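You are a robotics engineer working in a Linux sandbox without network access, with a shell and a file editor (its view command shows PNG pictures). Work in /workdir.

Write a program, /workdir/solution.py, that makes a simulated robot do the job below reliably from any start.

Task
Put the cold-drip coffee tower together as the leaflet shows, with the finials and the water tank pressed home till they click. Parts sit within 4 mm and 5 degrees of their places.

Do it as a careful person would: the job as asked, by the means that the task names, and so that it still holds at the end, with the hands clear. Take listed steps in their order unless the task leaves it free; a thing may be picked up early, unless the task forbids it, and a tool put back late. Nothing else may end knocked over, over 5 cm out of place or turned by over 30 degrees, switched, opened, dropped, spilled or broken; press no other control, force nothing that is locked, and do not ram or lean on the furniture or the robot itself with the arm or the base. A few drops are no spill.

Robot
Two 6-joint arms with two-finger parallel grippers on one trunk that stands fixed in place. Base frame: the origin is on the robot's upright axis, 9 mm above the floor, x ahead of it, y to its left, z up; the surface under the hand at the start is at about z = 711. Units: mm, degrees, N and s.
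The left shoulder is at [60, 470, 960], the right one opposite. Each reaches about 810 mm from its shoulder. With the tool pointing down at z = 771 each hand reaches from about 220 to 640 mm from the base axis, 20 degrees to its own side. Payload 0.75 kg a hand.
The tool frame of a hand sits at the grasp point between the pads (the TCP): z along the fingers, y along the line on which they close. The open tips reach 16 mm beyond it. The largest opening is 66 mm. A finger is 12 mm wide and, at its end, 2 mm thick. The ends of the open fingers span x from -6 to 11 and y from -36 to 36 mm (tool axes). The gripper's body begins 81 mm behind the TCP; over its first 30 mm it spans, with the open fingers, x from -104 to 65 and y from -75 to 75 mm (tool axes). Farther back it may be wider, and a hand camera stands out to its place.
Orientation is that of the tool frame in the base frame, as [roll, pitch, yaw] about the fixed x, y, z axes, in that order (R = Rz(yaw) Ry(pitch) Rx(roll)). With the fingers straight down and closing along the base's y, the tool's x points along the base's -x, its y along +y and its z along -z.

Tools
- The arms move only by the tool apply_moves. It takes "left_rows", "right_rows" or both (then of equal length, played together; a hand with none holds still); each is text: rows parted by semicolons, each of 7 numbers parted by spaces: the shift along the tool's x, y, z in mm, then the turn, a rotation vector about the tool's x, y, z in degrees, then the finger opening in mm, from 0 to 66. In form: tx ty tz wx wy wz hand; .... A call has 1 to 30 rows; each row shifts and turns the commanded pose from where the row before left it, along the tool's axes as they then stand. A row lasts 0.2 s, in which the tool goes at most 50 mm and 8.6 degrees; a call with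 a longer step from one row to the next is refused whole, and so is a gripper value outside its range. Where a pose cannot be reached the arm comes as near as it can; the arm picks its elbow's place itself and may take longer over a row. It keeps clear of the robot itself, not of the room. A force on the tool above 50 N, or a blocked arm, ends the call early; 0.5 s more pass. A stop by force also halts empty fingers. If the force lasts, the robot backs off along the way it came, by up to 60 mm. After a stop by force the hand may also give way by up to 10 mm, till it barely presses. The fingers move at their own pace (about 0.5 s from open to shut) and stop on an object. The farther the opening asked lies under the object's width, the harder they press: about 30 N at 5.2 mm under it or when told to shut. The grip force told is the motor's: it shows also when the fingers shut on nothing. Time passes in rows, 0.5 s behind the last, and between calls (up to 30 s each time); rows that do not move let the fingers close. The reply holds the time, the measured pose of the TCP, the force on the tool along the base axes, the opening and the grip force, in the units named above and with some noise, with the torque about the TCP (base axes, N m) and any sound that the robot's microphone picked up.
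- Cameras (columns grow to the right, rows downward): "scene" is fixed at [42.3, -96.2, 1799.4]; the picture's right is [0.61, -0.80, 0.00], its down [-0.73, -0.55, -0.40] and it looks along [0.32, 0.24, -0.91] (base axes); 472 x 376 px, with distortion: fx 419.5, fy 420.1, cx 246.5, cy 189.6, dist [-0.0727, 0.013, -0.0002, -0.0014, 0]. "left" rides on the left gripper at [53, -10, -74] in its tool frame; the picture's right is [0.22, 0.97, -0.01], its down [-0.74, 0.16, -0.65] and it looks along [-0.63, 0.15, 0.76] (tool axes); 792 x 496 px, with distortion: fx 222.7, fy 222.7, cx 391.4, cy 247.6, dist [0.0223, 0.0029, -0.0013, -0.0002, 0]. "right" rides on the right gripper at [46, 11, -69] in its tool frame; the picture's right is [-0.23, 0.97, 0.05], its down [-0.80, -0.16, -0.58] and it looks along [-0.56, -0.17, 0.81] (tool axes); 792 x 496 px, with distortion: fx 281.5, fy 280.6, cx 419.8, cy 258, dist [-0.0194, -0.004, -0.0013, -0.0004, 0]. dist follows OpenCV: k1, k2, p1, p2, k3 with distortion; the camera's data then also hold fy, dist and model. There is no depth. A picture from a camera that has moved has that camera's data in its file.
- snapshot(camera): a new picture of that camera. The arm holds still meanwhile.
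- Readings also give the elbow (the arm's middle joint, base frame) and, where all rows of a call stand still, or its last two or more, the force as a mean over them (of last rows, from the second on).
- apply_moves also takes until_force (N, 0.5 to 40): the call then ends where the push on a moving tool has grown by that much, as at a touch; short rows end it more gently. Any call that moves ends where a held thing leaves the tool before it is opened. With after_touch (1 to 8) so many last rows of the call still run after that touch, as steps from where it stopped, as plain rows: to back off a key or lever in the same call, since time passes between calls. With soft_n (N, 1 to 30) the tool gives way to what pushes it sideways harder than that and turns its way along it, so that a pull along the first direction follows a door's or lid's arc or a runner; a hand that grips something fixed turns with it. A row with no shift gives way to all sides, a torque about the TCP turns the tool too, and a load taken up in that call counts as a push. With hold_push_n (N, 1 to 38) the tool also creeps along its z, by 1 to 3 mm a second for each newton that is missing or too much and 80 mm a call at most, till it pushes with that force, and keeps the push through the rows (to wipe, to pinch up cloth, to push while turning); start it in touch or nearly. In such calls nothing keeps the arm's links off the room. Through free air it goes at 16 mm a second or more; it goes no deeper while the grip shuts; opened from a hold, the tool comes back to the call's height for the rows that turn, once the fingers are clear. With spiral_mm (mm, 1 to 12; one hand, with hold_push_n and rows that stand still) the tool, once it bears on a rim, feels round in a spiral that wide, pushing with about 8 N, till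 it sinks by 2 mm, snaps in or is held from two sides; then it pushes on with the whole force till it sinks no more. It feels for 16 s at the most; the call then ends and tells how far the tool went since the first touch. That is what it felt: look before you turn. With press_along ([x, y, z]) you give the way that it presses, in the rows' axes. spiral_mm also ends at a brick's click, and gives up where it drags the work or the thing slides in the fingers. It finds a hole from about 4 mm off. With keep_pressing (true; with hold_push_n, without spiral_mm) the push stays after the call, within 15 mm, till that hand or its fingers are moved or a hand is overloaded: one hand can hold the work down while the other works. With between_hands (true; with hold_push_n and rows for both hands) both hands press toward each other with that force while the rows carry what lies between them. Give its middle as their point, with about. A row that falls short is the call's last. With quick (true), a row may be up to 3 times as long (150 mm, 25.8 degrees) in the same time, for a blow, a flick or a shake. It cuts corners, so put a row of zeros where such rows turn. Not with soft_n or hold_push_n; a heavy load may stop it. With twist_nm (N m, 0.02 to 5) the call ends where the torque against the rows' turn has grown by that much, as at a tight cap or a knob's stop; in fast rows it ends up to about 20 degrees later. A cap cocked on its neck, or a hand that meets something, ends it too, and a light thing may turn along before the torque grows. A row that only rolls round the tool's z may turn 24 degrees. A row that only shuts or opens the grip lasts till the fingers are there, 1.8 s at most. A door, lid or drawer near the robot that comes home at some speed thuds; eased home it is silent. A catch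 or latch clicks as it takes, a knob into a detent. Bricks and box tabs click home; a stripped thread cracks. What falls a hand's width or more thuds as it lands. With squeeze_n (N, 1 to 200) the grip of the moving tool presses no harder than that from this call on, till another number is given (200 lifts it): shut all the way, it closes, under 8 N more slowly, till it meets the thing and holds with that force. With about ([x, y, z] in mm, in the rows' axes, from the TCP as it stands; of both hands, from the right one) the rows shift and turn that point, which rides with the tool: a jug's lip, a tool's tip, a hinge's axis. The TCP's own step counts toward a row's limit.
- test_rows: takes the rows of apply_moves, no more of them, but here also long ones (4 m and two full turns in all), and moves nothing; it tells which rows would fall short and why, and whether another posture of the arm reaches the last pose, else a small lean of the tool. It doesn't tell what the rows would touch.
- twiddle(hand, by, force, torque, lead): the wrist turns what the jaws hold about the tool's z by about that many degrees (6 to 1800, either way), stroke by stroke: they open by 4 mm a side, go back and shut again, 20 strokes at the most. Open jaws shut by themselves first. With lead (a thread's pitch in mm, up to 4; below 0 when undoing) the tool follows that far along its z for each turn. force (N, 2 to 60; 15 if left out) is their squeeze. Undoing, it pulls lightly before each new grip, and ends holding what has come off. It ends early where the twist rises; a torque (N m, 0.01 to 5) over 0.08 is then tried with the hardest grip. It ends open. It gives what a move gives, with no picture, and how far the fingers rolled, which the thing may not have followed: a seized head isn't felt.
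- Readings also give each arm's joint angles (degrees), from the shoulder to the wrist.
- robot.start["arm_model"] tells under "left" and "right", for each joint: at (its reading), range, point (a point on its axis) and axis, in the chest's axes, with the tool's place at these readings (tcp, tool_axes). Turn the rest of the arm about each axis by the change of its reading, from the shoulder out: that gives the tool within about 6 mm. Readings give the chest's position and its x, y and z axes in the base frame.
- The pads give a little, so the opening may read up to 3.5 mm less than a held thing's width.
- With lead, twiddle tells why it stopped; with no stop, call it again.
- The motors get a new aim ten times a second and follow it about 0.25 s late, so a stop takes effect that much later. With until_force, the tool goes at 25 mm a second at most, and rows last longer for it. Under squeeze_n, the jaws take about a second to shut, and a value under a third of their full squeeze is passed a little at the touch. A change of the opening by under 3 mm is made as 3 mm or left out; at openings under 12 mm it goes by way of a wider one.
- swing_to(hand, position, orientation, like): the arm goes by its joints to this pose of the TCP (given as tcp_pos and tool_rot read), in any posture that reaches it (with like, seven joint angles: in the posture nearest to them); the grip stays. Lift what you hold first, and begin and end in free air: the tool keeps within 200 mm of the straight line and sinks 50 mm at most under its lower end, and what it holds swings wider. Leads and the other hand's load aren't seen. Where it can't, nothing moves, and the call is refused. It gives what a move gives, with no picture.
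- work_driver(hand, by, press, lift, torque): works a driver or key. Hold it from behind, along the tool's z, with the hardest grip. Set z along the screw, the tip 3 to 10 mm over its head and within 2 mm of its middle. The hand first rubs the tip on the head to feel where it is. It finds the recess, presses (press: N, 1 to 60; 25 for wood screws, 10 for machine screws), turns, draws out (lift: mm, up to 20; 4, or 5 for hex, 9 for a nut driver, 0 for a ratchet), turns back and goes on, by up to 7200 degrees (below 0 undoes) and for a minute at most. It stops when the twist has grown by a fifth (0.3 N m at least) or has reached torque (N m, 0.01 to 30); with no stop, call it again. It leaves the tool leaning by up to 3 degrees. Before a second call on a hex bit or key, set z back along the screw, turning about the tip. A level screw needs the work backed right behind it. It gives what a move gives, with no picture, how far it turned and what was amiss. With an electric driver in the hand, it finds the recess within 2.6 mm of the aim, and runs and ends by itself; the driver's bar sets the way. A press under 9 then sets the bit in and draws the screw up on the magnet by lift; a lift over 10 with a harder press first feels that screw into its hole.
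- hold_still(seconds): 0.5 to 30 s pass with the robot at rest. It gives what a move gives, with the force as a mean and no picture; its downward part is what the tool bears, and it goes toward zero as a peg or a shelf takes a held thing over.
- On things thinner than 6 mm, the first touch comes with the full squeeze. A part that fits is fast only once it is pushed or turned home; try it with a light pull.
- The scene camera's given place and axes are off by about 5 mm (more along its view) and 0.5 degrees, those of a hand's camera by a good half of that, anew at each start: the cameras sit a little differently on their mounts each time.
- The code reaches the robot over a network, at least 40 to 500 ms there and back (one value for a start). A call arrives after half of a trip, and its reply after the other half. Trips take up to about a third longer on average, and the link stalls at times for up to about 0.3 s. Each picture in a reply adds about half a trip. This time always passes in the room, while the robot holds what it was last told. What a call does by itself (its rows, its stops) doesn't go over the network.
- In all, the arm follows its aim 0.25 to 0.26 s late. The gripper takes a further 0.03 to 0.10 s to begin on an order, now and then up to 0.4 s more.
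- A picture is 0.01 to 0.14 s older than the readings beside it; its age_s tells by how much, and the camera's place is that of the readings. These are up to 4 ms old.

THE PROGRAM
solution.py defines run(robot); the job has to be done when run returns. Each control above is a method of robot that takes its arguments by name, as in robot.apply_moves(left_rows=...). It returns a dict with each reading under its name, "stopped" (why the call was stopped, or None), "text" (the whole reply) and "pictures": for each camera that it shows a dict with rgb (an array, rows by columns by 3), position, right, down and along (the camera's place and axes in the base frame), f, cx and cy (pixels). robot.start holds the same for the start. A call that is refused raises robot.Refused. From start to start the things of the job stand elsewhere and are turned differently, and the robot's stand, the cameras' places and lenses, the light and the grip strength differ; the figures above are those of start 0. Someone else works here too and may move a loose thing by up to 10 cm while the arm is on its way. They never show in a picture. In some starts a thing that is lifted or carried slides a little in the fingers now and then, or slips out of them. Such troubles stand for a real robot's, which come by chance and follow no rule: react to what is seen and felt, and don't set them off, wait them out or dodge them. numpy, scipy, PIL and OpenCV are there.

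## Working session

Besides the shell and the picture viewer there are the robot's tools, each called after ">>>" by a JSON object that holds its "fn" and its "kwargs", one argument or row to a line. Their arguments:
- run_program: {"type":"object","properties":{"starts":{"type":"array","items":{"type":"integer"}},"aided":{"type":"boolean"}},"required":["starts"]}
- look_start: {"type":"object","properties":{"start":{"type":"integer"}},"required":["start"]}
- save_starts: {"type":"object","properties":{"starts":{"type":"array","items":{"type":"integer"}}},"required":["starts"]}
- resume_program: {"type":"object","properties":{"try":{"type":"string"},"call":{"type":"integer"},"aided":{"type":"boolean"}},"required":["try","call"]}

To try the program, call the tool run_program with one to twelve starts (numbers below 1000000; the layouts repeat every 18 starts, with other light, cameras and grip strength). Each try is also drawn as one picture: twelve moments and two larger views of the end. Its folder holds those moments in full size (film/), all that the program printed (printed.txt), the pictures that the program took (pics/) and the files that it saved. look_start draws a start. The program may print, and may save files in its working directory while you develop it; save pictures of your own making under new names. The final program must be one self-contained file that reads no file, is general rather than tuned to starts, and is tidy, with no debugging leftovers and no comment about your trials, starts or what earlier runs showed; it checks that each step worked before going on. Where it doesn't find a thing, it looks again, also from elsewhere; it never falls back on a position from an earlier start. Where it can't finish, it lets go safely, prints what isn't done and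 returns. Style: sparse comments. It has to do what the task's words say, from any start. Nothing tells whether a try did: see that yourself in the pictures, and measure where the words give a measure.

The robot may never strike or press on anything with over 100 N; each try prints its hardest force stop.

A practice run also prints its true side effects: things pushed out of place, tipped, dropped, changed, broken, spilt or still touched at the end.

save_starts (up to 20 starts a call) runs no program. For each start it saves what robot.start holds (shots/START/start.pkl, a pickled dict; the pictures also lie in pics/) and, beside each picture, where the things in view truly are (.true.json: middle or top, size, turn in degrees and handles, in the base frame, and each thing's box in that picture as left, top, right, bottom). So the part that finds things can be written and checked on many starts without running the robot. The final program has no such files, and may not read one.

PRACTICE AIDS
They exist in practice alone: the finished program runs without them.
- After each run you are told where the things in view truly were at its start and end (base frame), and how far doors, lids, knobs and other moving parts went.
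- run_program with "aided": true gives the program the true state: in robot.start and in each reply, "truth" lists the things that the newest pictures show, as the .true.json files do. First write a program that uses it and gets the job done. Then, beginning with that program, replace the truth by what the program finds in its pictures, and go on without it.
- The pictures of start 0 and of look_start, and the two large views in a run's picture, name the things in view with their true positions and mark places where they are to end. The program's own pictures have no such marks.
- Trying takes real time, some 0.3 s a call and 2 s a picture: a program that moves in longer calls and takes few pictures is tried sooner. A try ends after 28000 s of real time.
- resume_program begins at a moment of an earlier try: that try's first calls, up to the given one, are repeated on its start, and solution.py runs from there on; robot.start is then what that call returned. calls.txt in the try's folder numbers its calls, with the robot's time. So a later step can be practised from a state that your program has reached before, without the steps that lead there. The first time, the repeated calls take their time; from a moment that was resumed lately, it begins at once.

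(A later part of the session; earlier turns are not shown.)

```bash
cd /workdir; cat src/c_view.py src/d_arm.py src/e_world.py
```

```text
# ---------------------------------------------------------------- pictures

TONES = np.array([[0.58, 0.58, 0.58], [1.0, -1.0, 0], [0.58, 0.58, -1.16]], np.float32)


def camera_pose(picture):
    u, _, v = np.linalg.svd(np.array([picture["right"], picture["down"], picture["along"]]).T)
    return frame(u @ v, picture["position"])


def sample(image, uv, method=cv2.INTER_LINEAR):
    flat = uv.reshape(-1, 2).astype(np.float32)
    flat = np.vstack([flat, np.zeros((-len(flat) % 1024 or 1024, 2), np.float32)]).reshape(-1, 1024, 2)
    out = cv2.remap(image, flat, None, method, borderMode=cv2.BORDER_REPLICATE).reshape(-1, *image.shape[2:])
    return out[:uv.size // 2].reshape(uv.shape[:-1] + image.shape[2:])


class View:
    """One picture from a hand camera, its lens and its edges."""

    def __init__(self, side, picture, postures):
        self.side, self.postures = side, postures
        self.pose = camera_pose(picture)
        self.slack = np.zeros(6)
        self.rgb = np.ascontiguousarray(picture["rgb"], np.uint8)
        self.size = np.array(self.rgb.shape[1::-1])
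        self.focal = np.array([picture["f"], picture.get("fy", picture["f"])])
        self.centre = np.array([picture["cx"], picture["cy"]])
        self.dist = np.array(picture.get("dist", np.zeros(5)), float)
        self.lens = np.r_[self.focal, self.centre, self.dist, 1.3 * norm(self.size / 2 / self.focal) ** 2].tolist()
        self.robot_depth = None
        self.claimed = np.zeros(self.rgb.shape[:2], np.uint8)
        self.noise, thin = self.thin_edges()
        self.fields = {0: thin}

    @property
    def eye(self):
        return self.pose[:3, 3]

    def project(self, points):
        back = inverse(self.pose).astype(points.dtype)
        x, y, z = back[:3, :3] @ points.reshape(-1, 3).T + back[:3, 3:]
        z = np.maximum(z, 1e-3)
        x, y = (x / z).clip(-2.6, 2.6), (y / z).clip(-1.8, 1.8)
        fx, fy, cx, cy, k1, k2, p1, p2, k3, rim = self.lens
        r2 = x * x + y * y
        limited = np.minimum(r2, rim)
        k = 1 + limited * (k1 + limited * (k2 + limited * k3)) + 2 * (p1 * y + p2 * x)
        return np.stack([(x * k + p2 * r2) * fx + cx, (y * k + p1 * r2) * fy + cy], -1).reshape(*points.shape[:-1], 2)

    def rays(self, step):
        grid = np.dstack(np.meshgrid(*(np.arange(0.0, n + step, step) for n in self.size)))
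        flat = cv2.undistortPoints(((grid - self.centre) / self.focal).reshape(-1, 1, 2), np.eye(3), self.dist)
        return unit(np.dstack([flat.reshape(grid.shape), np.ones(grid.shape[:2])])) @ self.pose[:3, :3].T

    def shows(self, points, uv):
        return norm(points - self.eye.astype(points.dtype)) < sample(self.robot_depth, uv / 4, cv2.INTER_NEAREST)

    def unclaimed(self, uv):
        return sample(self.claimed, uv, cv2.INTER_NEAREST) == 0

    def busy(self):
        """At a quarter of the picture's size, where there are clear edges that nothing has claimed."""
        strong = cv2.inRange(self.fields[0], (78, 78), (178, 178)) == self.claimed
        return cv2.dilate(strong.astype(np.uint8), np.ones((5, 5), np.uint8))[::4, ::4].astype(np.float32)

    def normals(self, points, tangents, uv):
        along = unit(self.project(points + 0.2 * tangents) - uv)
        return np.stack([along[..., 1], -along[..., 0]], -1)

    def thin_edges(self):
        """The picture's grain, and its edges as (cos, sin) of twice their normal's angle."""
        image = cv2.GaussianBlur(cv2.transform(16 * np.sqrt(self.rgb + np.float32(12)), TONES), (0, 0), 0.7)
        gx, gy = (cv2.Scharr(image, -1, *d, scale=1 / 32) for d in ((1, 0), (0, 1)))
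        xx, yy, xy = (cv2.transform(a * b, np.ones((1, 3))) for a, b in ((gx, gx), (gy, gy), (gx, gy)))
        lit = image[..., 0] >= np.median(image[::4, ::4, 0])
        noise = max(0.6, np.sqrt(np.percentile((xx + yy)[lit][::7], 35)))
        field = cv2.GaussianBlur(np.dstack([xx - yy, 2 * xy]), (0, 0), 0.6) / np.float32(noise ** 2)
        power, angle = cv2.cartToPolar(field[..., 0], field[..., 1])
        grid = np.dstack(np.meshgrid(*(np.arange(n, dtype=np.float32) for n in self.size)))
        step = np.dstack([np.cos(angle / 2), np.sin(angle / 2)])
        ridge = (power >= sample(power, grid + step)) & (power >= sample(power, grid - step))
        return noise, (128.5 + 127 * field * (ridge / (power + 12))[..., None]).astype(np.uint8)

    def support(self, uv, normals, blur):
        """From -1 to 1: how well edges within about blur pixels agree with these normals."""
        if blur not in self.fields:
            field = cv2.GaussianBlur(self.fields[0] - np.float32(128), (0, 0), blur) * (2.5 * blur)
            size = cv2.magnitude(field[..., 0], field[..., 1]) / 127
            self.fields[blur] = (128.5 + field / np.maximum(1, size)[..., None]).astype(np.uint8)
        field = (sample(self.fields[blur], uv) - np.float32(128)) / 127
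        nx, ny = normals[..., 0], normals[..., 1]
        return field[..., 0] * (nx * nx - ny * ny) + field[..., 1] * 2 * nx * ny

    def crossings(self, uv, normals, reach, keep=4):
        """Offsets and strengths of the edges that cross each normal."""
        offsets = np.arange(-reach - 1.25, reach + 1.3, 0.5)
        tangents = normals[:, ::-1] * [1, -1]
        at = (uv[:, None, None] + offsets[:, None, None] * normals[:, None, None]
              + np.array([-1.8, -0.6, 0.6, 1.8])[:, None] * tangents[:, None, None])
        strip = sample(cv2.GaussianBlur(self.rgb.astype(np.float32), (0, 0), 0.6), at) @ TONES.T
        profile = strip.mean(2)
        across = norm(profile[:, 3:] - profile[:, :-3]) / 1.5
        along = norm(strip[:, 2:-3, 3] - strip[:, 2:-3, 0]) / 3.6
        gain = 8 / np.sqrt(profile[:, 2:-3, 0] / 1.74 + 12) / self.noise
        a, b, c = across[:, :-2], across[:, 1:-1], across[:, 2:]
        strength = b * gain
        strength *= (b > a) & (b >= c) & (strength > 1.6) & (along * gain < 0.35 * strength + 0.7)
        place = offsets[2:-3] + 0.25 + 0.25 * (a - c) / np.minimum(a - 2 * b + c, -1e-6) * (strength > 0)
        best = np.argsort(-np.minimum(strength, 6) / (2 + np.abs(place)), axis=1)[:, :keep]
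        return np.take_along_axis(place, best, 1), np.take_along_axis(strength, best, 1)


# ---------------------------------------------------------------- arms

class Arm:
    """Drives one soft arm in joint angles, leading each joint by the lag that its friction causes."""

    def __init__(self, robot, side):
        self.robot, self.side = robot, side
        self.signs = np.array([-1, 1, 1, -1, 1, -1]) if side == "left" else np.ones(6)
        self.heard = ""
        self.read(robot.start)
        self.aim = self.q.copy()
        self.opening = min(self.width, WIDEST)
        self.mount = inverse(self.pose) @ camera_pose(robot.start["pictures"][side])
        self.way = np.zeros(6)

    def read(self, reply):
        side = self.side
        self.pose = frame(Rotation.from_euler("xyz", reply[side + "_tool_rot"], degrees=True).as_matrix(),
                          reply[side + "_tcp_pos"])
        self.q = np.delete(reply[side + "_joint angles"], 2) * self.signs * DEG
        self.q = self.joints_at(self.pose)
        self.width = reply[side + "_grip_width"]
        self.force = np.array(reply.get(side + "_mean force", reply[side + "_force"]))
        self.stopped = reply.get("stopped") or side + " hand out of reach" in reply.get("text", "")
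        self.listen(reply)

    def listen(self, reply):
        self.heard += "".join(line for line in reply.get("text", "").splitlines() if line.startswith("heard"))

    def joints_at(self, pose):
        """The joint readings are coarse; the pose refines them."""
        weight = np.array([1, 1, 1, 60, 60, 60])
        j = jacobian(self.side, self.q) * weight[:, None]
        miss = gap(chain(self.side, self.q)[0], pose) * weight
        return self.q + np.linalg.solve(j.T @ j + 100 * np.eye(6), j.T @ miss)

    def lag(self, q, way):
        """How far each joint rests from its aim after turning down (way -1) or up (way 1)."""
        pose, points, _ = chain(self.side, q)
        out = (np.array([points[2], points[3], pose[:3, 3]]) - points[0]) @ rot_z(q[0])[:, 0]
        load = out @ [0.0079, 0.0086, 0.0028]
        sag = np.array([0, 0.16 + 0.185 * load, 0.36, 0, 0.02 + (out[2] - out[1]) / 900, 0])
        return (sag - way * np.array([0.09, 0.55 + 0.085 * load, 0.36, 0.07, 0.14, 0.07])) * DEG

    def swing(self, q):
        """Goes to a posture straight through joint space; by rows where the robot won't swing."""
        way = np.where(np.abs(q - self.q) > 0.3 * DEG, np.sign(q - self.q), 0)
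        aim = q - self.lag(q, way)
        pose = chain(self.side, aim)[0]
        try:
            self.read(self.robot.swing_to(
                hand=self.side, position=pose[:3, 3].tolist(),
                orientation=Rotation.from_matrix(pose[:3, :3]).as_euler("xyz", degrees=True).tolist(),
                like=np.insert(aim * self.signs / DEG, 2, 0).tolist()))
            self.way, self.aim = way, self.q - self.lag(self.q, 0) if self.stopped else aim
        except self.robot.Refused as refusal:
            log("  refused", refusal, self.q / DEG, q / DEG)
            self.follow(list(np.linspace(self.q, q, int(np.abs(q - self.q) @ [30, 30, 20, 10, 10, 8]) + 3)[1:]), keep=0.7)

    def play(self, aims, **options):
        for first in range(0, len(aims), 30):
            rows = []
            for aim in aims[first:first + 30]:
                step = inverse(chain(self.side, self.aim)[0]) @ chain(self.side, aim)[0]
                rows.append(" ".join("%.4f" % v for v in (*step[:3, 3], *turn_of(step[:3, :3]) / DEG, self.opening)))
                self.aim = aim
            self.read(self.robot.apply_moves(**{self.side + "_rows": ";".join(rows)}, **options))
            if self.stopped:
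                self.aim = self.q - self.lag(self.q, 0)
                return

    def follow(self, path, keep=0.0):
        """Goes through joint angles, one row each. Each row keeps a share of the lag that the model doesn't explain."""
        here, aims = self.q, []
        unexplained = self.q - self.aim - self.lag(self.q, self.way)
        for q, ahead in zip(path, path[1:] + path[-1:]):
            self.way = np.where(np.abs(ahead - here) > STILL, np.sign(ahead - here), self.way)
            here = np.where(np.abs(q - here) > STILL, q, here)
            unexplained = unexplained * keep
            aims.append(here - self.lag(here, self.way) - unexplained)
        self.play(aims + aims[-1:])

    def step_for(self, move):
        return joints(self.side, nudged(self.pose, move), self.q) - joints(self.side, self.pose, self.q)

    def shift(self, by):
        self.follow([self.q + self.step_for(np.r_[by, 0, 0, 0])], keep=1)

    def bear_down(self, newtons, move):
        """Presses straight down that much harder, and corrects the pose by a small move."""
        torques = -newtons * jacobian(self.side, self.q)[2] / 1000
        self.play(list(np.linspace(self.aim, self.aim + torques / STIFFNESS + self.step_for(move), 3)[[1, 2, 2]]))

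    def relax(self):
        self.way = np.zeros(6)
        self.play(list(np.linspace(self.aim, self.q - self.lag(self.q, 0), 3)[1:]))

    def grip(self, opening, **options):
        self.opening = float(np.clip(opening, 0, WIDEST))
        self.play([self.aim] * 2, **options)

    def rest(self, seconds=0.5):
        self.read(self.robot.hold_still(seconds=seconds))


# ---------------------------------------------------------------- what is where

SCALE, TABLE = 0, 1
ARM_STATES = {"left": np.arange(2, 19), "right": np.arange(19, 36)}
# Joint offsets, shift and tilt of the arm's foot, shift and turn of its camera.
ARM_DOUBT = np.r_[np.radians([0.8, 0.5, 0.5, 2.5, 1.3, 2.7]), 4, 3, 1.5, [0.3 * DEG] * 2, 3, 3, 3, [0.2 * DEG] * 3]
VIEW_DOUBT = np.r_[[0.2] * 3, [0.07 * DEG] * 3]


def doubt(shift, rise, tilt, spin):
    return np.array([shift, shift, rise, tilt * DEG, tilt * DEG, spin * DEG])


class Thing:
    """A part or fixture. Its states are small motions from its anchor, which rides with the hand that holds it."""

    def __init__(self, kind, shape, index):
        self.kind, self.shape, self.index = kind, shape, index
        self.anchor, self.hand, self.grasp, self.failed = np.eye(4), None, None, []
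        self.built = self.clicked = self.vouched = False


class Outline:
    """The edge points that a view should show, and how they move with the world's states."""

    def __init__(self, world, view, things, spacing=4):
        world.aim(view)
        self.view = view
        poses = {thing: world.pose(thing, view.postures) for thing in world.things}
        parts = [self.trace(thing, poses[thing], world.scale, spacing) for thing in things]
        points, tangents, curve = (np.concatenate(column) for column in zip(*parts))
        owner = np.repeat(np.arange(len(things)), [len(part[0]) for part in parts])
        uv = view.project(points)
        normals = view.normals(points, tangents, uv)
        seen = np.flatnonzero(~world.hidden(points, view.eye, poses))
        # Where the edges of two things run together, neither can claim what the picture shows.
        pairs = seen[cKDTree(np.c_[uv, 8 * normals * normals[:, :1]][seen]).query_pairs(2.8, output_type="ndarray")]
        seen = np.setdiff1d(seen, pairs[owner[pairs[:, 0]] != owner[pairs[:, 1]]])
        points, self.uv, self.normals, self.owner = points[seen], uv[seen], normals[seen], owner[seen]
        slope = (view.project(points[:, None] + 0.05 * np.eye(3)) - self.uv[:, None]).transpose(0, 2, 1) / 0.05
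        wrench = np.dstack([slope, np.cross(points[:, None], slope)])
        camera = world.camera_motion(view)
        self.motion = np.zeros((len(points), 2, len(world.x) + 6))
        for i in np.unique(self.owner):
            rows, thing = self.owner == i, things[i]
            self.motion[rows, :, :-6] = wrench[rows] @ (world.thing_motion(thing, view.postures) - camera)
            self.motion[rows, :, SCALE] = (slope[rows] * (points[rows] - poses[thing][:3, 3])[:, None]).sum(2) / world.scale
            if thing.hand != view.side:
                self.motion[rows, :, -6:] = -wrench[rows] @ lever(-view.eye)
        _, group, count = np.unique(self.owner * 100 + curve[seen], return_inverse=True, return_counts=True)
        self.pixels = norm((slope * self.normals[..., None]).sum(1))
        rough = np.array([thing.shape.rough for thing in things])[self.owner]
        self.weight = 1 / ((0.4 ** 2 + (rough * self.pixels) ** 2) * (1 + count[group] / 12))

    def trace(self, thing, pose, scale, spacing):
        points, tangents, curve = thing.shape.edges(unapply(pose, self.view.eye) / scale)
        points = apply(pose, points * scale)
        uv = self.view.project(points)
        length = np.cumsum(np.r_[0, spacing, np.minimum(norm(np.diff(uv, axis=0)), spacing)])
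        keep = (np.diff(length // spacing) > 0) & self.view.shows(points, uv)
        return points[keep], tangents[keep] @ pose[:3, :3].T, curve[keep]

    def measure(self, reach):
        self.offsets, self.strengths = self.view.crossings(self.uv, self.normals, reach)
        rows = (self.motion * self.normals[..., None]).sum(1)
        self.columns = np.flatnonzero(rows[:, :-6].any(0))
        self.rows, self.motion = np.c_[rows[:, self.columns], rows[:, -6:]], None

    def match(self, step, gate):
        """Each point's distance to its likeliest edge, and how much to trust it."""
        miss = self.offsets - (self.rows @ step)[:, None]
        best = (np.minimum(self.strengths, 10) ** 0.7 * np.exp(-0.5 * (miss / gate) ** 2)).argmax(1)[:, None]
        miss, strength = (np.take_along_axis(a, best, 1)[:, 0] for a in (miss, self.strengths))
        return miss, strength ** 2 / (strength ** 2 + 9) / (1 + (1.3 * miss / gate) ** 2) ** 2


class World:
    """One Gaussian belief over the kit's scale, the table, the arms' errors and every thing's pose."""

    def __init__(self, arms):
        self.arms, self.things, self.shunned = arms, [], []
        self.mean = np.r_[1.01, 719, np.zeros(34)]
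        self.cov = np.diag(np.r_[0.05, 8, ARM_DOUBT, ARM_DOUBT] ** 2)
        self.x, self.posterior = self.mean.copy(), self.cov

    @property
    def scale(self):
        return self.x[SCALE]

    @property
    def table(self):
        return self.x[TABLE]

    def all(self, kind):
        return [thing for thing in self.things if thing.kind == kind]

    def postures(self):
        return {side: arm.q for side, arm in self.arms.items()}

    def shape(self, kind):
        return SHAPES.get(kind) or board(*np.divide(FIXTURES[kind], self.scale))

    def add(self, kind):
        self.things.append(Thing(kind, self.shape(kind), len(self.x) + np.arange(6)))
        self.mean, self.x, self.cov = (np.pad(a, (0, 6)) for a in (self.mean, self.x, self.cov))
        return self.things[-1]

    def put(self, thing, pose, sigmas, hand=None, on=None):
        """Forgets where a thing was. It now is about at pose: in a hand, on another thing or on the table."""
        thing.anchor, thing.hand = pose, hand
        tie = np.zeros((6, len(self.x)))
        if on:
            arm = pose[:3, 3] - self.pose(on)[:3, 3]
            tie[:, on.index], tie[:3, SCALE] = lever(arm), arm / self.scale
        elif not hand:
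            tie[2, [SCALE, TABLE]] = (pose[2, 3] - self.table) / self.scale, 1
        i, shared = thing.index, tie @ self.cov
        self.x[i], self.mean[i] = 0, tie @ (self.mean - self.x)
        self.cov[i], self.cov[:, i] = shared, shared.T
        self.cov[np.ix_(i, i)] = shared @ tie.T + np.diag(sigmas ** 2)

    def carry(self, things, motion):
        for thing in things:
            thing.anchor = motion @ self.local(thing)
            self.x[thing.index] = self.mean[thing.index] = 0

    def loosen(self, index, sigmas):
        self.cov[index, index] += np.square(sigmas)

    def jolt(self, things, sigmas, about=None):
        """Allows for things having moved as one, turning about a point or else the first one's foot."""
        about = self.local(things[0])[:3, 3] if about is None else about
        motion = np.zeros((len(self.x), 6))
        for thing in things:
            motion[thing.index] = lever(self.local(thing)[:3, 3] - about) * sigmas
        self.cov = self.cov + motion @ motion.T

    def commit(self):
        self.mean, self.cov = self.x.copy(), self.posterior

    def revert(self):
        self.x = self.mean.copy()

    def footing(self, side):
        errors = self.x[ARM_STATES[side]]
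        return frame(turn([*errors[9:11], 0]), SHOULDER[side] + errors[6:9]) @ frame(None, -SHOULDER[side])

    def tool(self, side, q=None):
        q = self.arms[side].q if q is None else q
        return self.footing(side) @ chain(side, q + self.x[ARM_STATES[side][:6]])[0]

    def joints(self, side, pose, near=np.zeros(6)):
        return joints(side, inverse(self.footing(side)) @ pose, near) - self.x[ARM_STATES[side][:6]]

    def mount(self, side):
        return nudged(self.arms[side].mount, self.x[ARM_STATES[side][11:]])

    def local(self, thing):
        return nudged(thing.anchor, self.x[thing.index])

    def pose(self, thing, postures=None):
        if thing.hand:
            return self.tool(thing.hand, (postures or self.postures())[thing.hand]) @ self.local(thing)
        return self.local(thing)

    def cloud(self, thing):
        return apply(self.pose(thing), thing.shape.cloud * self.scale)

    def aim(self, view):
        view.pose = nudged(self.tool(view.side, view.postures[view.side]) @ self.mount(view.side), view.slack)

    def tool_motion(self, side, q):
        """The tool's twist about the base origin for a unit change of each state."""
        out, i = np.zeros((6, len(self.x))), ARM_STATES[side]
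        _, points, axes = chain(side, q + self.x[i[:6]])
        out[:, i[:6]] = np.vstack([np.cross(points, axes).T, axes.T])
        out[:, i[6:11]] = lever(-SHOULDER[side])[:, :5]
        return out

    def rider_motion(self, side, q, local, index):
        tool, out = self.tool(side, q), self.tool_motion(side, q)
        out[:, index] = lever(-apply(tool, local[:3, 3])) @ np.kron(np.eye(2), tool[:3, :3])
        return out

    def camera_motion(self, view):
        side = view.side
        return self.rider_motion(side, view.postures[side], self.mount(side), ARM_STATES[side][11:])

    def thing_motion(self, thing, postures):
        if thing.hand:
            return self.rider_motion(thing.hand, postures[thing.hand], self.local(thing), thing.index)
        out = np.zeros((6, len(self.x)))
        out[:, thing.index] = lever(-self.local(thing)[:3, 3])
        return out

    def hidden(self, points, eye, poses):
        out, rays = np.zeros(len(points), bool), unit(points - eye)
        for thing, pose in poses.items():
            shape = thing.shape
            middle = apply(pose, shape.middle * self.scale) - eye
            near = ~out & ((rays @ middle).clip(0) ** 2 >= middle @ middle - (shape.extent * self.scale) ** 2)
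            if near.any() and not shape.clear:
                out[near] = shape.hides(unapply(pose, points[near]) / self.scale, unapply(pose, eye) / self.scale)
        return out

    def view(self, side, picture):
        arm, postures = self.arms[side], self.postures()
        postures[side] = arm.joints_at(camera_pose(picture) @ inverse(arm.mount))
        view = View(side, picture, postures)
        self.aim(view)
        rays = view.rays(4)
        margin = 2 + np.sqrt(np.diag(self.cov)[ARM_STATES[side][11:14]].mean())
        depth = PLATE.depth(view.eye, rays, 4)
        for hand, q in postures.items():
            solids = hand_solids(self.tool(hand, q), self.arms[hand].width)
            for solid, pose in solids[:2 * len(FINGER)] if hand == side else solids + link_solids(hand, q):
                depth = np.minimum(depth, solid.depth(unapply(pose, view.eye), rays @ pose[:3, :3], margin))
        view.robot_depth = np.pad(depth[2:-2, 2:-2], 2).astype(np.float32)
        return view

    def support(self, views, things, blur):
        """For each thing, the sum of edge support along its outline, and how many points of that are seen from near."""
        total = np.zeros((2, len(things)))
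        for view in views:
            outline = Outline(self, view, things)
            near = outline.pixels > 0.6
            for row, values in zip(total, (view.support(outline.uv, outline.normals, blur) * near, near)):
                row += np.bincount(outline.owner, values, len(things))
        return total

    def search(self, views, things, cov, rng):
        """Moves the states, within their doubt, to where the things' outlines lie on edges."""
        outlines = [o for o in (Outline(self, view, things, 6) for view in views) if len(o.uv)]
        if not outlines:
            return
        root = np.linalg.cholesky(cov)
        spread = [o.motion[..., :-6] @ root for o in outlines]
        count = sum(len(s) for s in spread)
        _, size, ways = np.linalg.svd(np.vstack(spread).reshape(2 * count, -1), full_matrices=False)
        size, ways = size[:7] / np.sqrt(count) + 1e-6, ways[:7]
        best = np.zeros((1, len(ways)))
        for blur, scatter, tries in ((5, np.inf, 3000), (3, 4, 1000), (3, 2, 600), (1.5, 1.2, 600), (1.5, 0.6, 300)):
            if blur > max(1.5, size[0]):
                continue
            step = 1.3 if len(best) == 1 else np.minimum(0.8, scatter / size)
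            guesses = np.vstack([best, np.resize(best, (tries, len(ways))) + rng.normal(size=(tries, len(ways))) * step])
            score = sum(o.view.support(o.uv + np.tensordot(guesses, s @ ways.T, (1, 2)), o.normals, blur).sum(1)
                        for o, s in zip(outlines, spread)) / count - 0.003 * (guesses ** 2).sum(1)
            best = guesses[np.argsort(-score)[:20]]
        self.x = self.x + root @ (best[0] @ ways)

    def fit(self, views, things, gates=(2.5, 1.5, 1.0)):
        """Fits all states to the edges. Tells for each thing how much of its outline matched, of how many points."""
        n = len(self.x)
        prior = block_diag(np.linalg.inv(self.cov), *[np.diag(VIEW_DOUBT ** -2)] * len(views))
        for gate in gates:
            outlines = []
            for k, view in enumerate(views):
                outline = Outline(self, view, things)
                if len(outline.uv):
                    outline.measure(2 * gate + 1)
                    outlines.append((outline, np.r_[outline.columns, n + 6 * k + np.arange(6)]))
            so_far = np.concatenate([self.x - self.mean] + [view.slack for view in views])
            step = np.zeros(len(so_far))
            for _ in range(5):
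                info, pull = prior.copy(), -prior @ (so_far + step)
                matched, count = np.zeros((2, len(things)))
                for outline, i in outlines:
                    miss, trust = outline.match(step[i], gate)
                    weighted = outline.rows.T * trust * outline.weight
                    info[np.ix_(i, i)] += weighted @ outline.rows
                    pull[i] += weighted @ miss
                    matched += np.bincount(outline.owner, trust, len(things))
                    count += np.bincount(outline.owner, None, len(things))
                step += np.linalg.solve(info, pull)
            self.x = self.x + step[:n]
            for view, change in zip(views, step[n:].reshape(-1, 6)):
                view.slack = view.slack + change
                self.aim(view)
        cov = np.linalg.inv(info)[:n, :n]
        self.posterior = (cov + cov.T) / 2
        return {thing: (m / max(c, 1), c) for thing, m, c in zip(things, matched, count)}
```

```bash
cd /workdir; cat src/f_find.py
```

```text
# ---------------------------------------------------------------- finding things

COLOURS = {"coaster": (5.0, 0.28, 0.68), "beaker": (4.96, 0.17, 0.24), "long post": (4.25, 0.42, 0.62),
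           "short post": (4.7, 0.34, 0.65), "filter shelf": (4.66, 0.23, 0.32), "valve shelf": (5.17, 0.18, 0.48),
           "cup": (4.67, 0.47, 0.78), "sieve": (5.18, 0.05, 0.09), "spreader": (5.4, 0.04, 0.1),
           "valve": (4.58, 0.37, 0.97), "lid": (4.56, 0.28, 0.37), "finial": (4.61, 0.38, 1.04), "tank": (4.99, -0.05, -0.06)}
USUAL_RESTS = {"long post": [(0, 84.5, 0)], "short post": [(0, 65, 0)], "tank": [(np.pi / 2, 28.5, 2 * np.pi)],
               "leaflet": [(-60 * DEG, 132, 0.8)]}
# What tells one end from the other where a part that lies on its side looks much alike both ways.
ENDS = {kind: SHAPES[kind].section(*heights) for kind, heights in
        {"tank": (-1, 26), "long post": (136, 154), "short post": (90, 111), "cup": (-1, 17), "finial": (-1, 1)}.items()}
ORDER = (["coaster", "beaker"] + ["long post"] * 3 + ["filter shelf", "cup", "sieve", "spreader"] + ["short post"] * 3
         + ["valve shelf"] + ["finial"] * 3 + ["valve", "tank", "lid"])


def grid(xs, ys, step):
    x, y = np.meshgrid(np.arange(*xs, step), np.arange(*ys, step), indexing="ij")
    return np.dstack([x, y, np.zeros(x.shape)])


def evidence(view, shape, scale, rots, places, blur, every=1):
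    """Edge support for many poses of a shape, and how much of each the view shows."""
    support, weight = np.zeros((2, len(places)))
    middle = places + rots @ shape.middle * scale
    sharp = view.focal[0] / norm(middle - view.eye)
    slack = shape.extent * sharp[:, None]
    inside = (np.abs(view.project(middle) - view.size / 2) < view.size / 2 + slack).all(1)
    near = np.flatnonzero(inside & (sharp > (0.45 if every > 2 and shape.extent < 150 else 0.33)))
    for i in np.array_split(near, len(near) // 1500 + 1):
        if len(i):
            points, tangents = shape.sketch(rots[i], places[i], view.eye, every)
            points, tangents = np.float32(points * scale + places[i, None]), np.float32(tangents)
            uv = view.project(points)
            seen = (view.shows(points, uv) & view.unclaimed(uv)) * np.minimum(1, sharp[i, None] / 0.9) ** 2
            support[i] = (view.support(uv, view.normals(points, tangents, uv), blur) * seen).mean(1)
            weight[i] = seen.mean(1)
    return np.array([support, weight])


def calibrate(world, views, rng):
    """Finds the tower's base while the cameras still point degrees off, and learns the arms' errors from it."""
    cells = grid((240, 560), (-280, 330), 7) + world.table * UP
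    places = cells.reshape(-1, 3)
    rots = np.broadcast_to(np.eye(3), (len(places), 3, 3))
    maps = []
    for view in views:
        scores = [evidence(view, SHAPES["base"], scale, rots, places, 5, 2) for scale in (0.92, 1.01, 1.1)]
        maps.append(maximum_filter(np.max([s / (w + 0.3) for s, w in scores], 0).reshape(cells.shape[:2]), 7).ravel())
    peak = gaussian_filter(np.square(maps).sum(0).reshape(cells.shape[:2]), 2).argmax()
    views = [views[i] for i in np.argsort([-m[peak] for m in maps])]
    base = world.add("base")
    world.put(base, frame(None, places[peak]), doubt(12, 0.1, 0.03, 5))
    prior, good = (world.mean, world.cov), []
    for view in views:
        world.search([view], [base], world.cov, rng)
        if not good:
            base.anchor = max((base.anchor @ frame(rot_z(a * DEG)) for a in range(0, 120, 3)),
                              key=lambda anchor: hole_support(world, base, anchor, [view]))
        share, count = world.fit([view], [base])[base]
        if share > 0.4 and count > 100:
            good.append(view)
            world.commit()
        else:
            world.revert()
    base.anchor = max((base.anchor @ frame(rot_z(a * DEG)) for a in range(0, 120, 2)),
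                      key=lambda anchor: hole_support(world, base, anchor, good))
    world.mean, world.cov = prior
    world.fit(good, [base])
    return good


def hole_support(world, base, anchor, views):
    pose = nudged(anchor, world.x[base.index])
    points, tangents, _ = joined(base.shape.curves[-3:])
    points, tangents = apply(pose, points * world.scale), tangents @ pose[:3, :3].T
    total = 0
    for view in views:
        world.aim(view)
        uv = view.project(points)
        total += view.support(uv, view.normals(points, tangents, uv), 1.5) @ view.shows(points, uv)
    return total


def tone(world, shape, pose, views):
    """Lightness and two hues of what the views show where a shape would be, as logarithms."""
    points = apply(pose, thinned(shape.middle + 0.85 * (shape.cloud - shape.middle), 60) * world.scale)
    found = [np.zeros((1, 3))]
    for view in views:
        if norm(pose[:3, 3] - view.eye) < 2.5 * view.focal[0]:
            uv = view.project(points)
            found.append(sample(view.rgb, uv)[view.shows(points, uv) & view.unclaimed(uv)])
    return np.median(np.log(np.vstack(found) + 12) @ TONES.T, 0) / [1.74, 1, 1]


def rate(world, shape, rots, places, views, blur, every=1):
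    support, weight = sum(evidence(view, shape, world.scale, rots, places, blur, every) for view in views)
    return support / (weight + 0.4)


def likeness(world, kind, pose, views):
    def score(shape, colour):
        edges = rate(world, shape, pose[None, :3, :3], pose[None, :3, 3], views, 1.5)[0]
        if not colour:
            return edges
        off = (tone(world, shape, pose, views) - colour) / [0.2, 0.09, 0.1 + 0.15 * colour[2]]
        return edges * (0.3 + 0.7 * np.exp(-(off @ off) / 12))

    whole = score(world.shape(kind), COLOURS.get(kind))
    if kind in ENDS and abs(pose[2, 2]) < 0.7:
        return 0.6 * whole + 0.45 * score(ENDS[kind], ENDS[kind].clear and COLOURS[kind])
    return whole


def open_cells(world, views, cells, shape, height):
    """The cells that no known thing fills and round which the views show unclaimed edges."""
    points = cells + (world.table + height) * UP
    total, weight = np.zeros((2,) + cells.shape[:2])
    for view in views:
        uv = view.project(points)
        seen = view.shows(points, uv) * np.minimum(1, view.focal[0] / norm(points - view.eye)) ** 2
        total += sample(view.busy(), uv / 4) * seen
        weight += seen
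    busy = gaussian_filter(total / (weight + 0.3), 0.6 * shape.extent / norm(cells[0, 1] - cells[0, 0])).ravel()
    points = points.reshape(-1, 3)
    for thing in world.things:
        if not thing.hand:
            busy[thing.shape.distance(unapply(world.pose(thing), points) / world.scale) < 0] = 0
    return points[busy >= min(0.13, busy.max())]


def candidates(world, kind, rest, views, region, rng):
    """The best poses for a kind of thing that rests a given way somewhere in a region."""
    shape, (lean, height, period) = world.shape(kind), rest
    step, count = 12 if shape.extent > 150 else 8 if period else 5, 20 if shape.extent < 20 else 7
    middles = open_cells(world, views, grid(*region, step), shape, height * world.scale)
    turns = max(1, int(period * shape.extent / 12))
    guesses = np.array([np.c_[middles[:, :2], np.full(len(middles), period * (k / turns - 0.5))] for k in range(turns)])
    guesses = guesses.reshape(-1, 3)

    def poses(g):
        rots = Rotation.from_rotvec(np.outer(g[:, 2], UP)).as_matrix() @ rot_y(lean)
        return rots, g * [1, 1, 0] + (height * UP - rots @ shape.middle) * world.scale + world.table * UP

    def distinct(g, score, apart, most):
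        g, kept = g[np.argsort(-score)], []
        while len(g) and len(kept) < most:
            kept.append(g[0])
            g = g[norm((g - g[0]) * [1, 1, shape.extent / 2]) > apart]
        return np.array(kept)

    score = rate(world, shape, *poses(guesses), views, 5 if period else 3, 4)
    guesses = guesses[np.argsort(-score)[:1500]]
    guesses = distinct(guesses, rate(world, shape, *poses(guesses), views, 3), 9, 4 * count)
    for blur, scatter in ((3, 2.5), (1.5, 1.2), (1.5, 0.6)):
        jitter = rng.normal(size=(24, 3)) * scatter * [1, 1, bool(period) / shape.extent]
        jitter[0] = 0
        tries = guesses[:, None] + jitter
        score = rate(world, shape, *poses(tries.reshape(-1, 3)), views, blur).reshape(tries.shape[:2])
        guesses = tries[np.arange(len(tries)), score.argmax(1)]
    return [frame(*pose) for pose in zip(*poses(distinct(guesses, score.max(1), 12, count)))]


def claim(world, thing, views):
    """Marks the pixels that a thing explains."""
    points = apply(world.pose(thing), thing.shape.cloud * world.scale)
    for view in views:
        world.aim(view)
        ahead = unapply(view.pose, points)[:, 2] > 20
        if ahead.sum() > 2:
            hull = cv2.convexHull(view.project(points[ahead]).round().astype(np.int32))
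            cv2.fillConvexPoly(view.claimed, hull, 1)
            cv2.polylines(view.claimed, [hull], True, 1, 4)


def identify(world, kinds, views, region, rng, least, any_way=False):
    """Yields (kind, pose) for as many of these kinds as it finds, the likeliest first. The caller claims each."""
    kinds, pool = list(kinds), []
    for kind in dict.fromkeys(kinds):
        rests = USUAL_RESTS.get(kind, []) + world.shape(kind).rests()
        for rest in rests if any_way and kind in SHAPES else rests[:1]:
            pool += [(likeness(world, kind, pose, views), kind, pose)
                     for pose in candidates(world, kind, rest, views, region, rng)]
    while pool:
        pool.sort(key=lambda entry: entry[0])
        score, kind, pose = pool.pop()
        if kind in kinds and score > least and not overlaps(world, kind, pose):
            now = likeness(world, kind, pose, views)
            if now < score - 0.02:
                pool.append((now, kind, pose))
            else:
                kinds.remove(kind)
                yield kind, pose


def overlaps(world, kind, pose):
    points = apply(pose, thinned(world.shape(kind).cloud, 80) * world.scale)
    return any(np.mean(thing.shape.distance(unapply(world.pose(thing), points) / world.scale) < -3) > 0.12
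               for thing in world.things)


def lies_flat(thing, pose):
    return abs(pose[2, 2]) > 0.999 and thing.kind not in ("long post", "short post", "valve")


def settle(world, thing, pose):
    """Notes a thing as resting on the table at about this pose."""
    world.put(thing, pose, doubt(3, 0.3, 0.3, 3) if lies_flat(thing, pose) else doubt(3, 2, 3, 4))
```

```bash
cd /workdir; cat src/g_plan.py
```

```text
# ---------------------------------------------------------------- planning

HOME = np.radians([0, -35, 115, 0, 85, 0])
LIMITS = np.radians([[-120, -100, 24, -170, -100, -170], [120, 66, 172, 170, 121, 170]])
# Where the fingers take each turned part: (height, radius, how far beyond the TCP, favourite lean from the part's axis).
GRIPS = {"coaster": (9.3, 30, 12, 10), "beaker": (58, 28, 9, 20), "long post": (105, 10, 10, 30), "cup": (54, 27, 9, 20),
         "sieve": (36.5, 6.5, 11, 10), "spreader": (10, 30, 11, 10), "short post": (73, 10, 10, 30),
         "finial": (9, 9, 11, 20), "valve": (39, 16.8, 9, 20), "tank": (61, 28.5, 2, 60), "lid": (21, 8, 11, 20)}
SHELF_PAD = 12.0
SIGHT_LINES = np.array([(0, -14, 0), (0, -7, 0), (0, 0, 0), (0, 7, 0), (0, 14, 0), (-20, 0, -15), (-40, 0, -20)])
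WORST, DETOUR = 30.0, 5.0

Grasp = namedtuple("Grasp", "side pose width")
Station = namedtuple("Station", "pose above slide q cost")
Option = namedtuple("Option", "cost grasp stations")


class Trouble(Exception):
    pass


def other(side):
    return HANDS[side == "left"]


def grasps(thing, side, scale):
    """Tool poses in the part's frame; each stands for all its turns about the part's axis."""
    if thing.kind in GRIPS:
        height, radius, pad, favourite = GRIPS[thing.kind]
        at, width, leans = UP * height, 2 * radius, range(0, 161, 10)
    else:
        outer = POST_CIRCLE / 2 + thing.shape.rounding
        at, width = np.array([0, -(outer + thing.shape.bore) / 2, 6.5]), outer - thing.shape.bore
        pad, favourite, leans = SHELF_PAD, 0, range(-30, 31, 10)
    for lean, roll in itertools.product(leans, (0, np.pi)):
        rot = tool_rot(np.pi * (lean < 0), abs(lean) * DEG, roll)
        pose = frame(rot, at * scale - pad * rot[:, 2])
        if min(solid.distance(unapply(pose, thing.shape.cloud * scale)).min() for solid in PALM) > 8:
            cost = ((abs(lean) - favourite) / 25) ** 2 + bool(roll and lean) * (0.5 + abs(lean) / 40)
            failures = sum(old.side == side and norm(gap(old.pose, pose)[3:]) < 15 * DEG for old in thing.failed)
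            yield Option(min(cost, 6 + cost / 6) + 2 * failures, Grasp(side, pose, width * scale), ())


def spins(thing):
    return [frame(rot_z(a * DEG)) for a in range(0, 360, 15 if thing.kind in GRIPS else 120)]


def span(width):
    return min(WIDEST, width + 12)


def strain(q):
    """How awkward a posture is for fine work."""
    room = np.minimum(q - LIMITS[0], LIMITS[1] - q) / DEG
    if room.min() < 0 or abs(q[4]) < 10 * DEG:
        return np.inf
    return (np.exp(-room / 9).sum() * 3 + 6 * np.exp(-(abs(q[4]) / DEG - 10) / 7)
            + 0.25 * q[3] ** 2 + 0.06 * q[5] ** 2)


class Room:
    """What one arm and its load have to keep clear of."""

    def __init__(self, world, side, without=(), other_arm=()):
        self.world, self.side = world, side
        clouds = [world.cloud(thing) for thing in world.things if thing not in without and thing.hand != side]
        far = other(side)
        for q in other_arm:
            clouds += [apply(pose, solid.cloud) for solid, pose in
                       hand_solids(world.tool(far, q), world.arms[far].width) + link_solids(far, q)]
        self.clouds = clouds = clouds + world.shunned
        self.middles = np.array([cloud.mean(0) for cloud in clouds])
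        self.extents = np.array([norm(cloud - cloud.mean(0)).max() for cloud in clouds])

    def distance(self, solid, pose, scale=1.0):
        middle, extent = apply(pose, solid.middle * scale), solid.extent * scale + 45
        own = apply(pose, solid.cloud * scale)
        least = min(own[:, 2].min() - self.world.table, 45)
        if middle[0] - extent < PLATE_EDGE:
            least = min(least, PLATE.distance(own).min())
        for i in np.flatnonzero(norm(self.middles - middle) < self.extents + extent):
            points = self.clouds[i][norm(self.clouds[i] - middle) < extent]
            if len(points):
                least = min(least, solid.distance(unapply(pose, points) / scale).min() * scale)
        return least

    def off_plate(self, q, opening):
        tool = chain(self.side, q)[0]
        if PLATE.distance(tool[:3, 3]) > 280:
            return np.inf
        return min(PLATE.distance(apply(pose, solid.cloud)).min() for solid, pose in hand_solids(tool, opening)) - PLATE_MARGIN

    def clearances(self, q, opening):
        """Free space round the fingers, and round the rest of the arm."""
        solids = hand_solids(self.world.tool(self.side, q), opening) + link_solids(self.side, q)[1:]
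        found = [(solid is FINGER[0], self.distance(solid, pose)) for solid, pose in solids]
        return min(d for tip, d in found if tip), min(self.off_plate(q, opening), *(d for tip, d in found if not tip))

    def clearance(self, q, opening, load=None):
        least = min(self.clearances(q, opening))
        if load:
            shape, local = load
            least = min(least, self.distance(shape, self.world.tool(self.side, q) @ local, self.world.scale))
        return least

    def slide(self, thing, grasp, tool, q):
        """The level shift by which the hand goes in and out round a part that nearly fills it or lies by the plate."""
        back = unit(np.cross(tool[:3, 1], UP))
        back *= np.sign(back[0] if tool[0, 3] < PLATE_EDGE + 110 else back @ (SHOULDER[self.side] - tool[:3, 3]))
        for far in [16 * (grasp.width > WIDEST - 7)] + [30, 45, 60] * (thing.kind in GRIPS):
            column = (self.world.joints(self.side, shifted(tool, far * back + rise * UP), q) for rise in range(0, 120, 20))
            if tool[0, 3] > PLATE_EDGE + 170 or all(self.off_plate(at, span(grasp.width)) > 4 for at in column):
                return far * back
        return None

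    def station(self, thing, grasp, pose, bound, sunk):
        """The best way for the hand to stand at a part in this pose, and where above that it is free."""
        world, side, opening, best = self.world, self.side, span(grasp.width), None
        leeway = 2.0 if thing.hand == side else 0.0
        overhang = PLATE_EDGE + 30 - apply(pose, thing.shape.cloud * world.scale)[:, 0].min()
        tools = [pose @ spin @ grasp.pose for spin in spins(thing)]
        options = [(tool, world.joints(side, tool, HOME / 2)) for tool in tools if abs(tool[2, 1]) < 0.55 and tool[2, 2] < 0.4]
        for cost, i in sorted((strain(q) + 8 * tool[2, 1] ** 2, i) for i, (tool, q) in enumerate(options)):
            if cost >= bound:
                break
            tool, q = options[i]
            fingers, rest = self.clearances(q, opening)
            slide = self.slide(thing, grasp, tool, q) if fingers + leeway >= 0.5 and rest + leeway >= 4 else None
            if slide is None or slide.any() and min(self.clearances(world.joints(side, shifted(tool, slide), q), opening)) < -leeway:
                continue
            cost += 3 * np.exp(-max(fingers, 0) / 3) + 6 * np.exp(-(rest - 4) / 6) + max(0, norm(slide) - 16) / 15
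            for rise in sunk + np.arange(35, 180, 20):
                above = shifted(tool, [max(overhang, slide[0], 0), 0, rise])
                high = world.joints(side, above, q)
                if cost + strain(high) / 2 >= bound or min(self.clearances(high, opening)) + leeway < 4:
                    break
                if self.clearance(high, opening, (thing.shape, inverse(grasp.pose))) > 24:
                    bound = cost + strain(high) / 2
                    best = Station(tool, above, slide, q, bound)
                    break
        return best

    def route(self, start, goal, opening, load, barred, rng):
        """Postures to swing through, with as wide a margin as there is room for."""
        world, side, stops = self.world, self.side, []
        for q in (start, goal):
            tool = world.tool(side, q)
            for rise, back in ((60, 0), (130, 0), (130, 50), (230, 0), (220, 100), (40, 110), (130, 200)):
                stops.append(world.joints(side, shifted(tool, rise * UP - back * rot_z(q[0])[:, 0]), q))
            stops += [np.r_[q[0], HOME[1:]], np.r_[q[0], HOME[1:3], q[3:]], np.r_[q[0], np.radians([-35, 95, 0, 70, 0])]]
        for margin in (35, 24, 14):
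            stops = [q for q in stops if (q > LIMITS[0]).all() and (q < LIMITS[1]).all()]
            way = self.shortest([start, goal] + stops, opening, load, barred, margin)
            if way:
                return way
            stops += [q + 0.25 * rng.normal(size=6) for q in stops[:20]]
        raise Trouble("the %s arm has no free way" % side)

    def shortest(self, nodes, opening, load, barred, margin):
        """The shortest way from the first posture to the second by way of the others, or None."""
        free = [min(margin, self.clearance(q, opening, load) - 5) for q in nodes[:2]] + [margin] * len(nodes)
        blocked = [any(np.allclose(q, bad, atol=0.03) for bad in barred) for q in nodes]

        def clear(a, b):
            path = np.linspace(nodes[a], nodes[b], int(np.abs(nodes[b] - nodes[a]) @ [20, 20, 15, 8, 8, 4]) + 3)
            track = np.array([chain(self.side, q)[0][:3, 3] for q in path])
            needed = np.minimum(free[a] + 0.1 * norm(track - track[0]), free[b] + 0.1 * norm(track - track[-1]))
            return (track[:, 2].min() > track[[0, -1], 2].min() - 40
                    and all(self.clearance(q, opening, load) >= min(least, margin) for q, least in zip(path, needed)))

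        queue, reached = [(0.0, 0.0, [0])], set()
        while queue:
            _, length, way = heapq.heappop(queue)
            if way[-1] in reached or (len(way) > 1 and not clear(*way[-2:])):
                continue
            if way[-1] == 1:
                return [nodes[i] for i in way[1:]]
            reached.add(way[-1])
            for i, q in enumerate(nodes):
                if not blocked[i] or (i == 1 and len(way) > 1):
                    further = length + 0.5 + np.abs(q - nodes[way[-1]]).max()
                    heapq.heappush(queue, (further + np.abs(nodes[1] - q).max(), further, way + [i]))
        return None


class Planner:
    """Chooses hand, grasp and stations for taking one part to a pose, by way of the table if need be."""

    def __init__(self, world, thing, mat, without=None):
        self.world, self.thing, self.mat = world, thing, mat
        self.rooms = {side: Room(world, side, [thing, without]) for side in HANDS}
        self.bare = [option for side in HANDS for option in grasps(thing, side, world.scale)]

    def best(self, options, pose, sunk=0.0, bound=WORST):
        """The cheapest of the options once it also has to stand at this pose, or None."""
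        found = None
        for cost, grasp, stations in sorted(options, key=lambda option: option.cost):
            station = cost < bound and self.rooms[grasp.side].station(self.thing, grasp, pose, bound - cost, sunk)
            if station:
                bound = cost + station.cost
                found = Option(bound, grasp, stations + (station,))
        return found

    def every(self, pose, sunk=0.0):
        return [found for found in (self.best([option], pose, sunk) for option in self.bare) if found]

    def effort(self):
        option = self.best(self.bare, self.world.pose(self.thing))
        return option.cost if option else 2 * WORST

    def starts(self):
        thing = self.thing
        if thing.hand:
            return [Option(0.0, thing.grasp._replace(pose=inverse(self.world.local(thing))), ())]
        return self.every(self.world.pose(thing))

    def spots(self, mat):
        """Poses in which the part could wait on the table."""
        world, shape, scale = self.world, self.thing.shape, self.world.scale
        taken = np.vstack([world.cloud(thing) for thing in world.things if thing is not self.thing])
        free = cKDTree(taken[:, :2]).query(mat[:, :2])[0] - shape.extent * scale
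        reach = np.array([norm((mat - SHOULDER[side])[:, :2]) for side in HANDS])
        places = []
        for awkward in [reach.max(0)] * 5 + list(np.abs(reach - 450)):
            score = awkward - 2 * np.minimum(free, 60) + 1e4 * (free < 6)
            places.append(mat[np.argmin(score + sum(1e3 * (norm(mat - place) < 70) for place in places))])
        rests = [rest for rest in shape.rests() if 75 * DEG < rest[0] < 105 * DEG or not rest[0] and shape.stands]
        for place, (lean, height, period) in itertools.product(places * bool(free.max() >= 6), rests):
            for angle in np.arange(0, period + 1e-6 * (not period), 45 * DEG):
                rot = rot_z(angle) @ rot_y(lean)
                yield frame(rot, place + world.table * UP + (height * UP - rot @ shape.middle) * scale)

    def park(self):
        """The option for setting the part down well away from the tower, and the spot."""
        away = norm((self.mat - self.world.pose(self.world.all("base")[0])[:3, 3])[:, :2]) > 200 + self.thing.shape.extent
        starts = self.starts()
        found = [(self.best(starts, spot), spot) for spot in self.spots(self.mat[away])]
        found = [(option, spot) for option, spot in found if option]
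        if not found:
            raise Trouble("there is no room to put the %s down" % self.thing.kind)
        return min(found, key=lambda entry: entry[0].cost)

    def plan(self, goal, sunk, rng):
        """The option to carry out next, and the spot on the table where it ends, unless it ends at the goal."""
        starts = self.starts()
        chosen, via = self.best(starts, goal, sunk), None
        bound = chosen.cost - DETOUR if chosen else 2 * WORST
        if bound > DETOUR:
            ends, spots = self.every(goal, sunk), list(self.spots(self.mat))
            least = min([option.cost for option in ends] + [bound])
            for spot in spots:
                first = self.best(starts, spot, 0, bound - least)
                second = first and self.best(ends, spot, 0, bound - first.cost)
                if second:
                    chosen, via, bound = first, spot, first.cost + second.cost
            for spot in rng.permutation(spots):
                if ends and not chosen:
                    chosen, via = self.best(starts, spot), spot
        if not chosen:
            raise Trouble("no hand can bring the %s to its place" % self.thing.kind)
        return chosen, via


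def viewpoint(world, side, target, other_arm, steep, load):
    """A posture from which this hand's camera has a near and free view of a point, or None."""
    room, far, options = Room(world, side, other_arm=other_arm), other(side), []
    poses = {thing: world.pose(thing) for thing in world.things if not thing.hand}
    solids = hand_solids(world.tool(far, other_arm[-1]), world.arms[far].width) + [(PLATE, np.eye(4))]
    for distance, height, swerve in itertools.product((190, 240, 300, 380), (20, 32, 45, 60), range(-60, 61, 20)):
        heading = bearing(target - SHOULDER[side]) + swerve * DEG
        ray = rot_z(heading) @ rot_y(height * DEG)[:, 0]
        eye, rot = target - distance * ray, tool_rot(heading, (72 - height) * DEG)
        q = world.joints(side, frame(rot, eye - rot @ world.mount(side)[:3, 3]), HOME)
        if (q > LIMITS[0] + 0.05).all() and (q < LIMITS[1] - 0.05).all() and abs(q[4]) > 8 * DEG:
            points = target - 25 * ray + SIGHT_LINES @ rot_z(heading).T
            hidden = world.hidden(points, eye, poses)
            for solid, pose in solids:
                hidden |= solid.depth(unapply(pose, eye), unit(points - eye) @ pose[:3, :3], 5) < distance
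            options.append((distance / 100 + abs(height - steep) / 25 + abs(swerve) / 80 + 5 * hidden.mean(), len(options), q))
    return next((q for _, _, q in sorted(options) if room.clearance(q, WIDEST, load) > 40), None)
```

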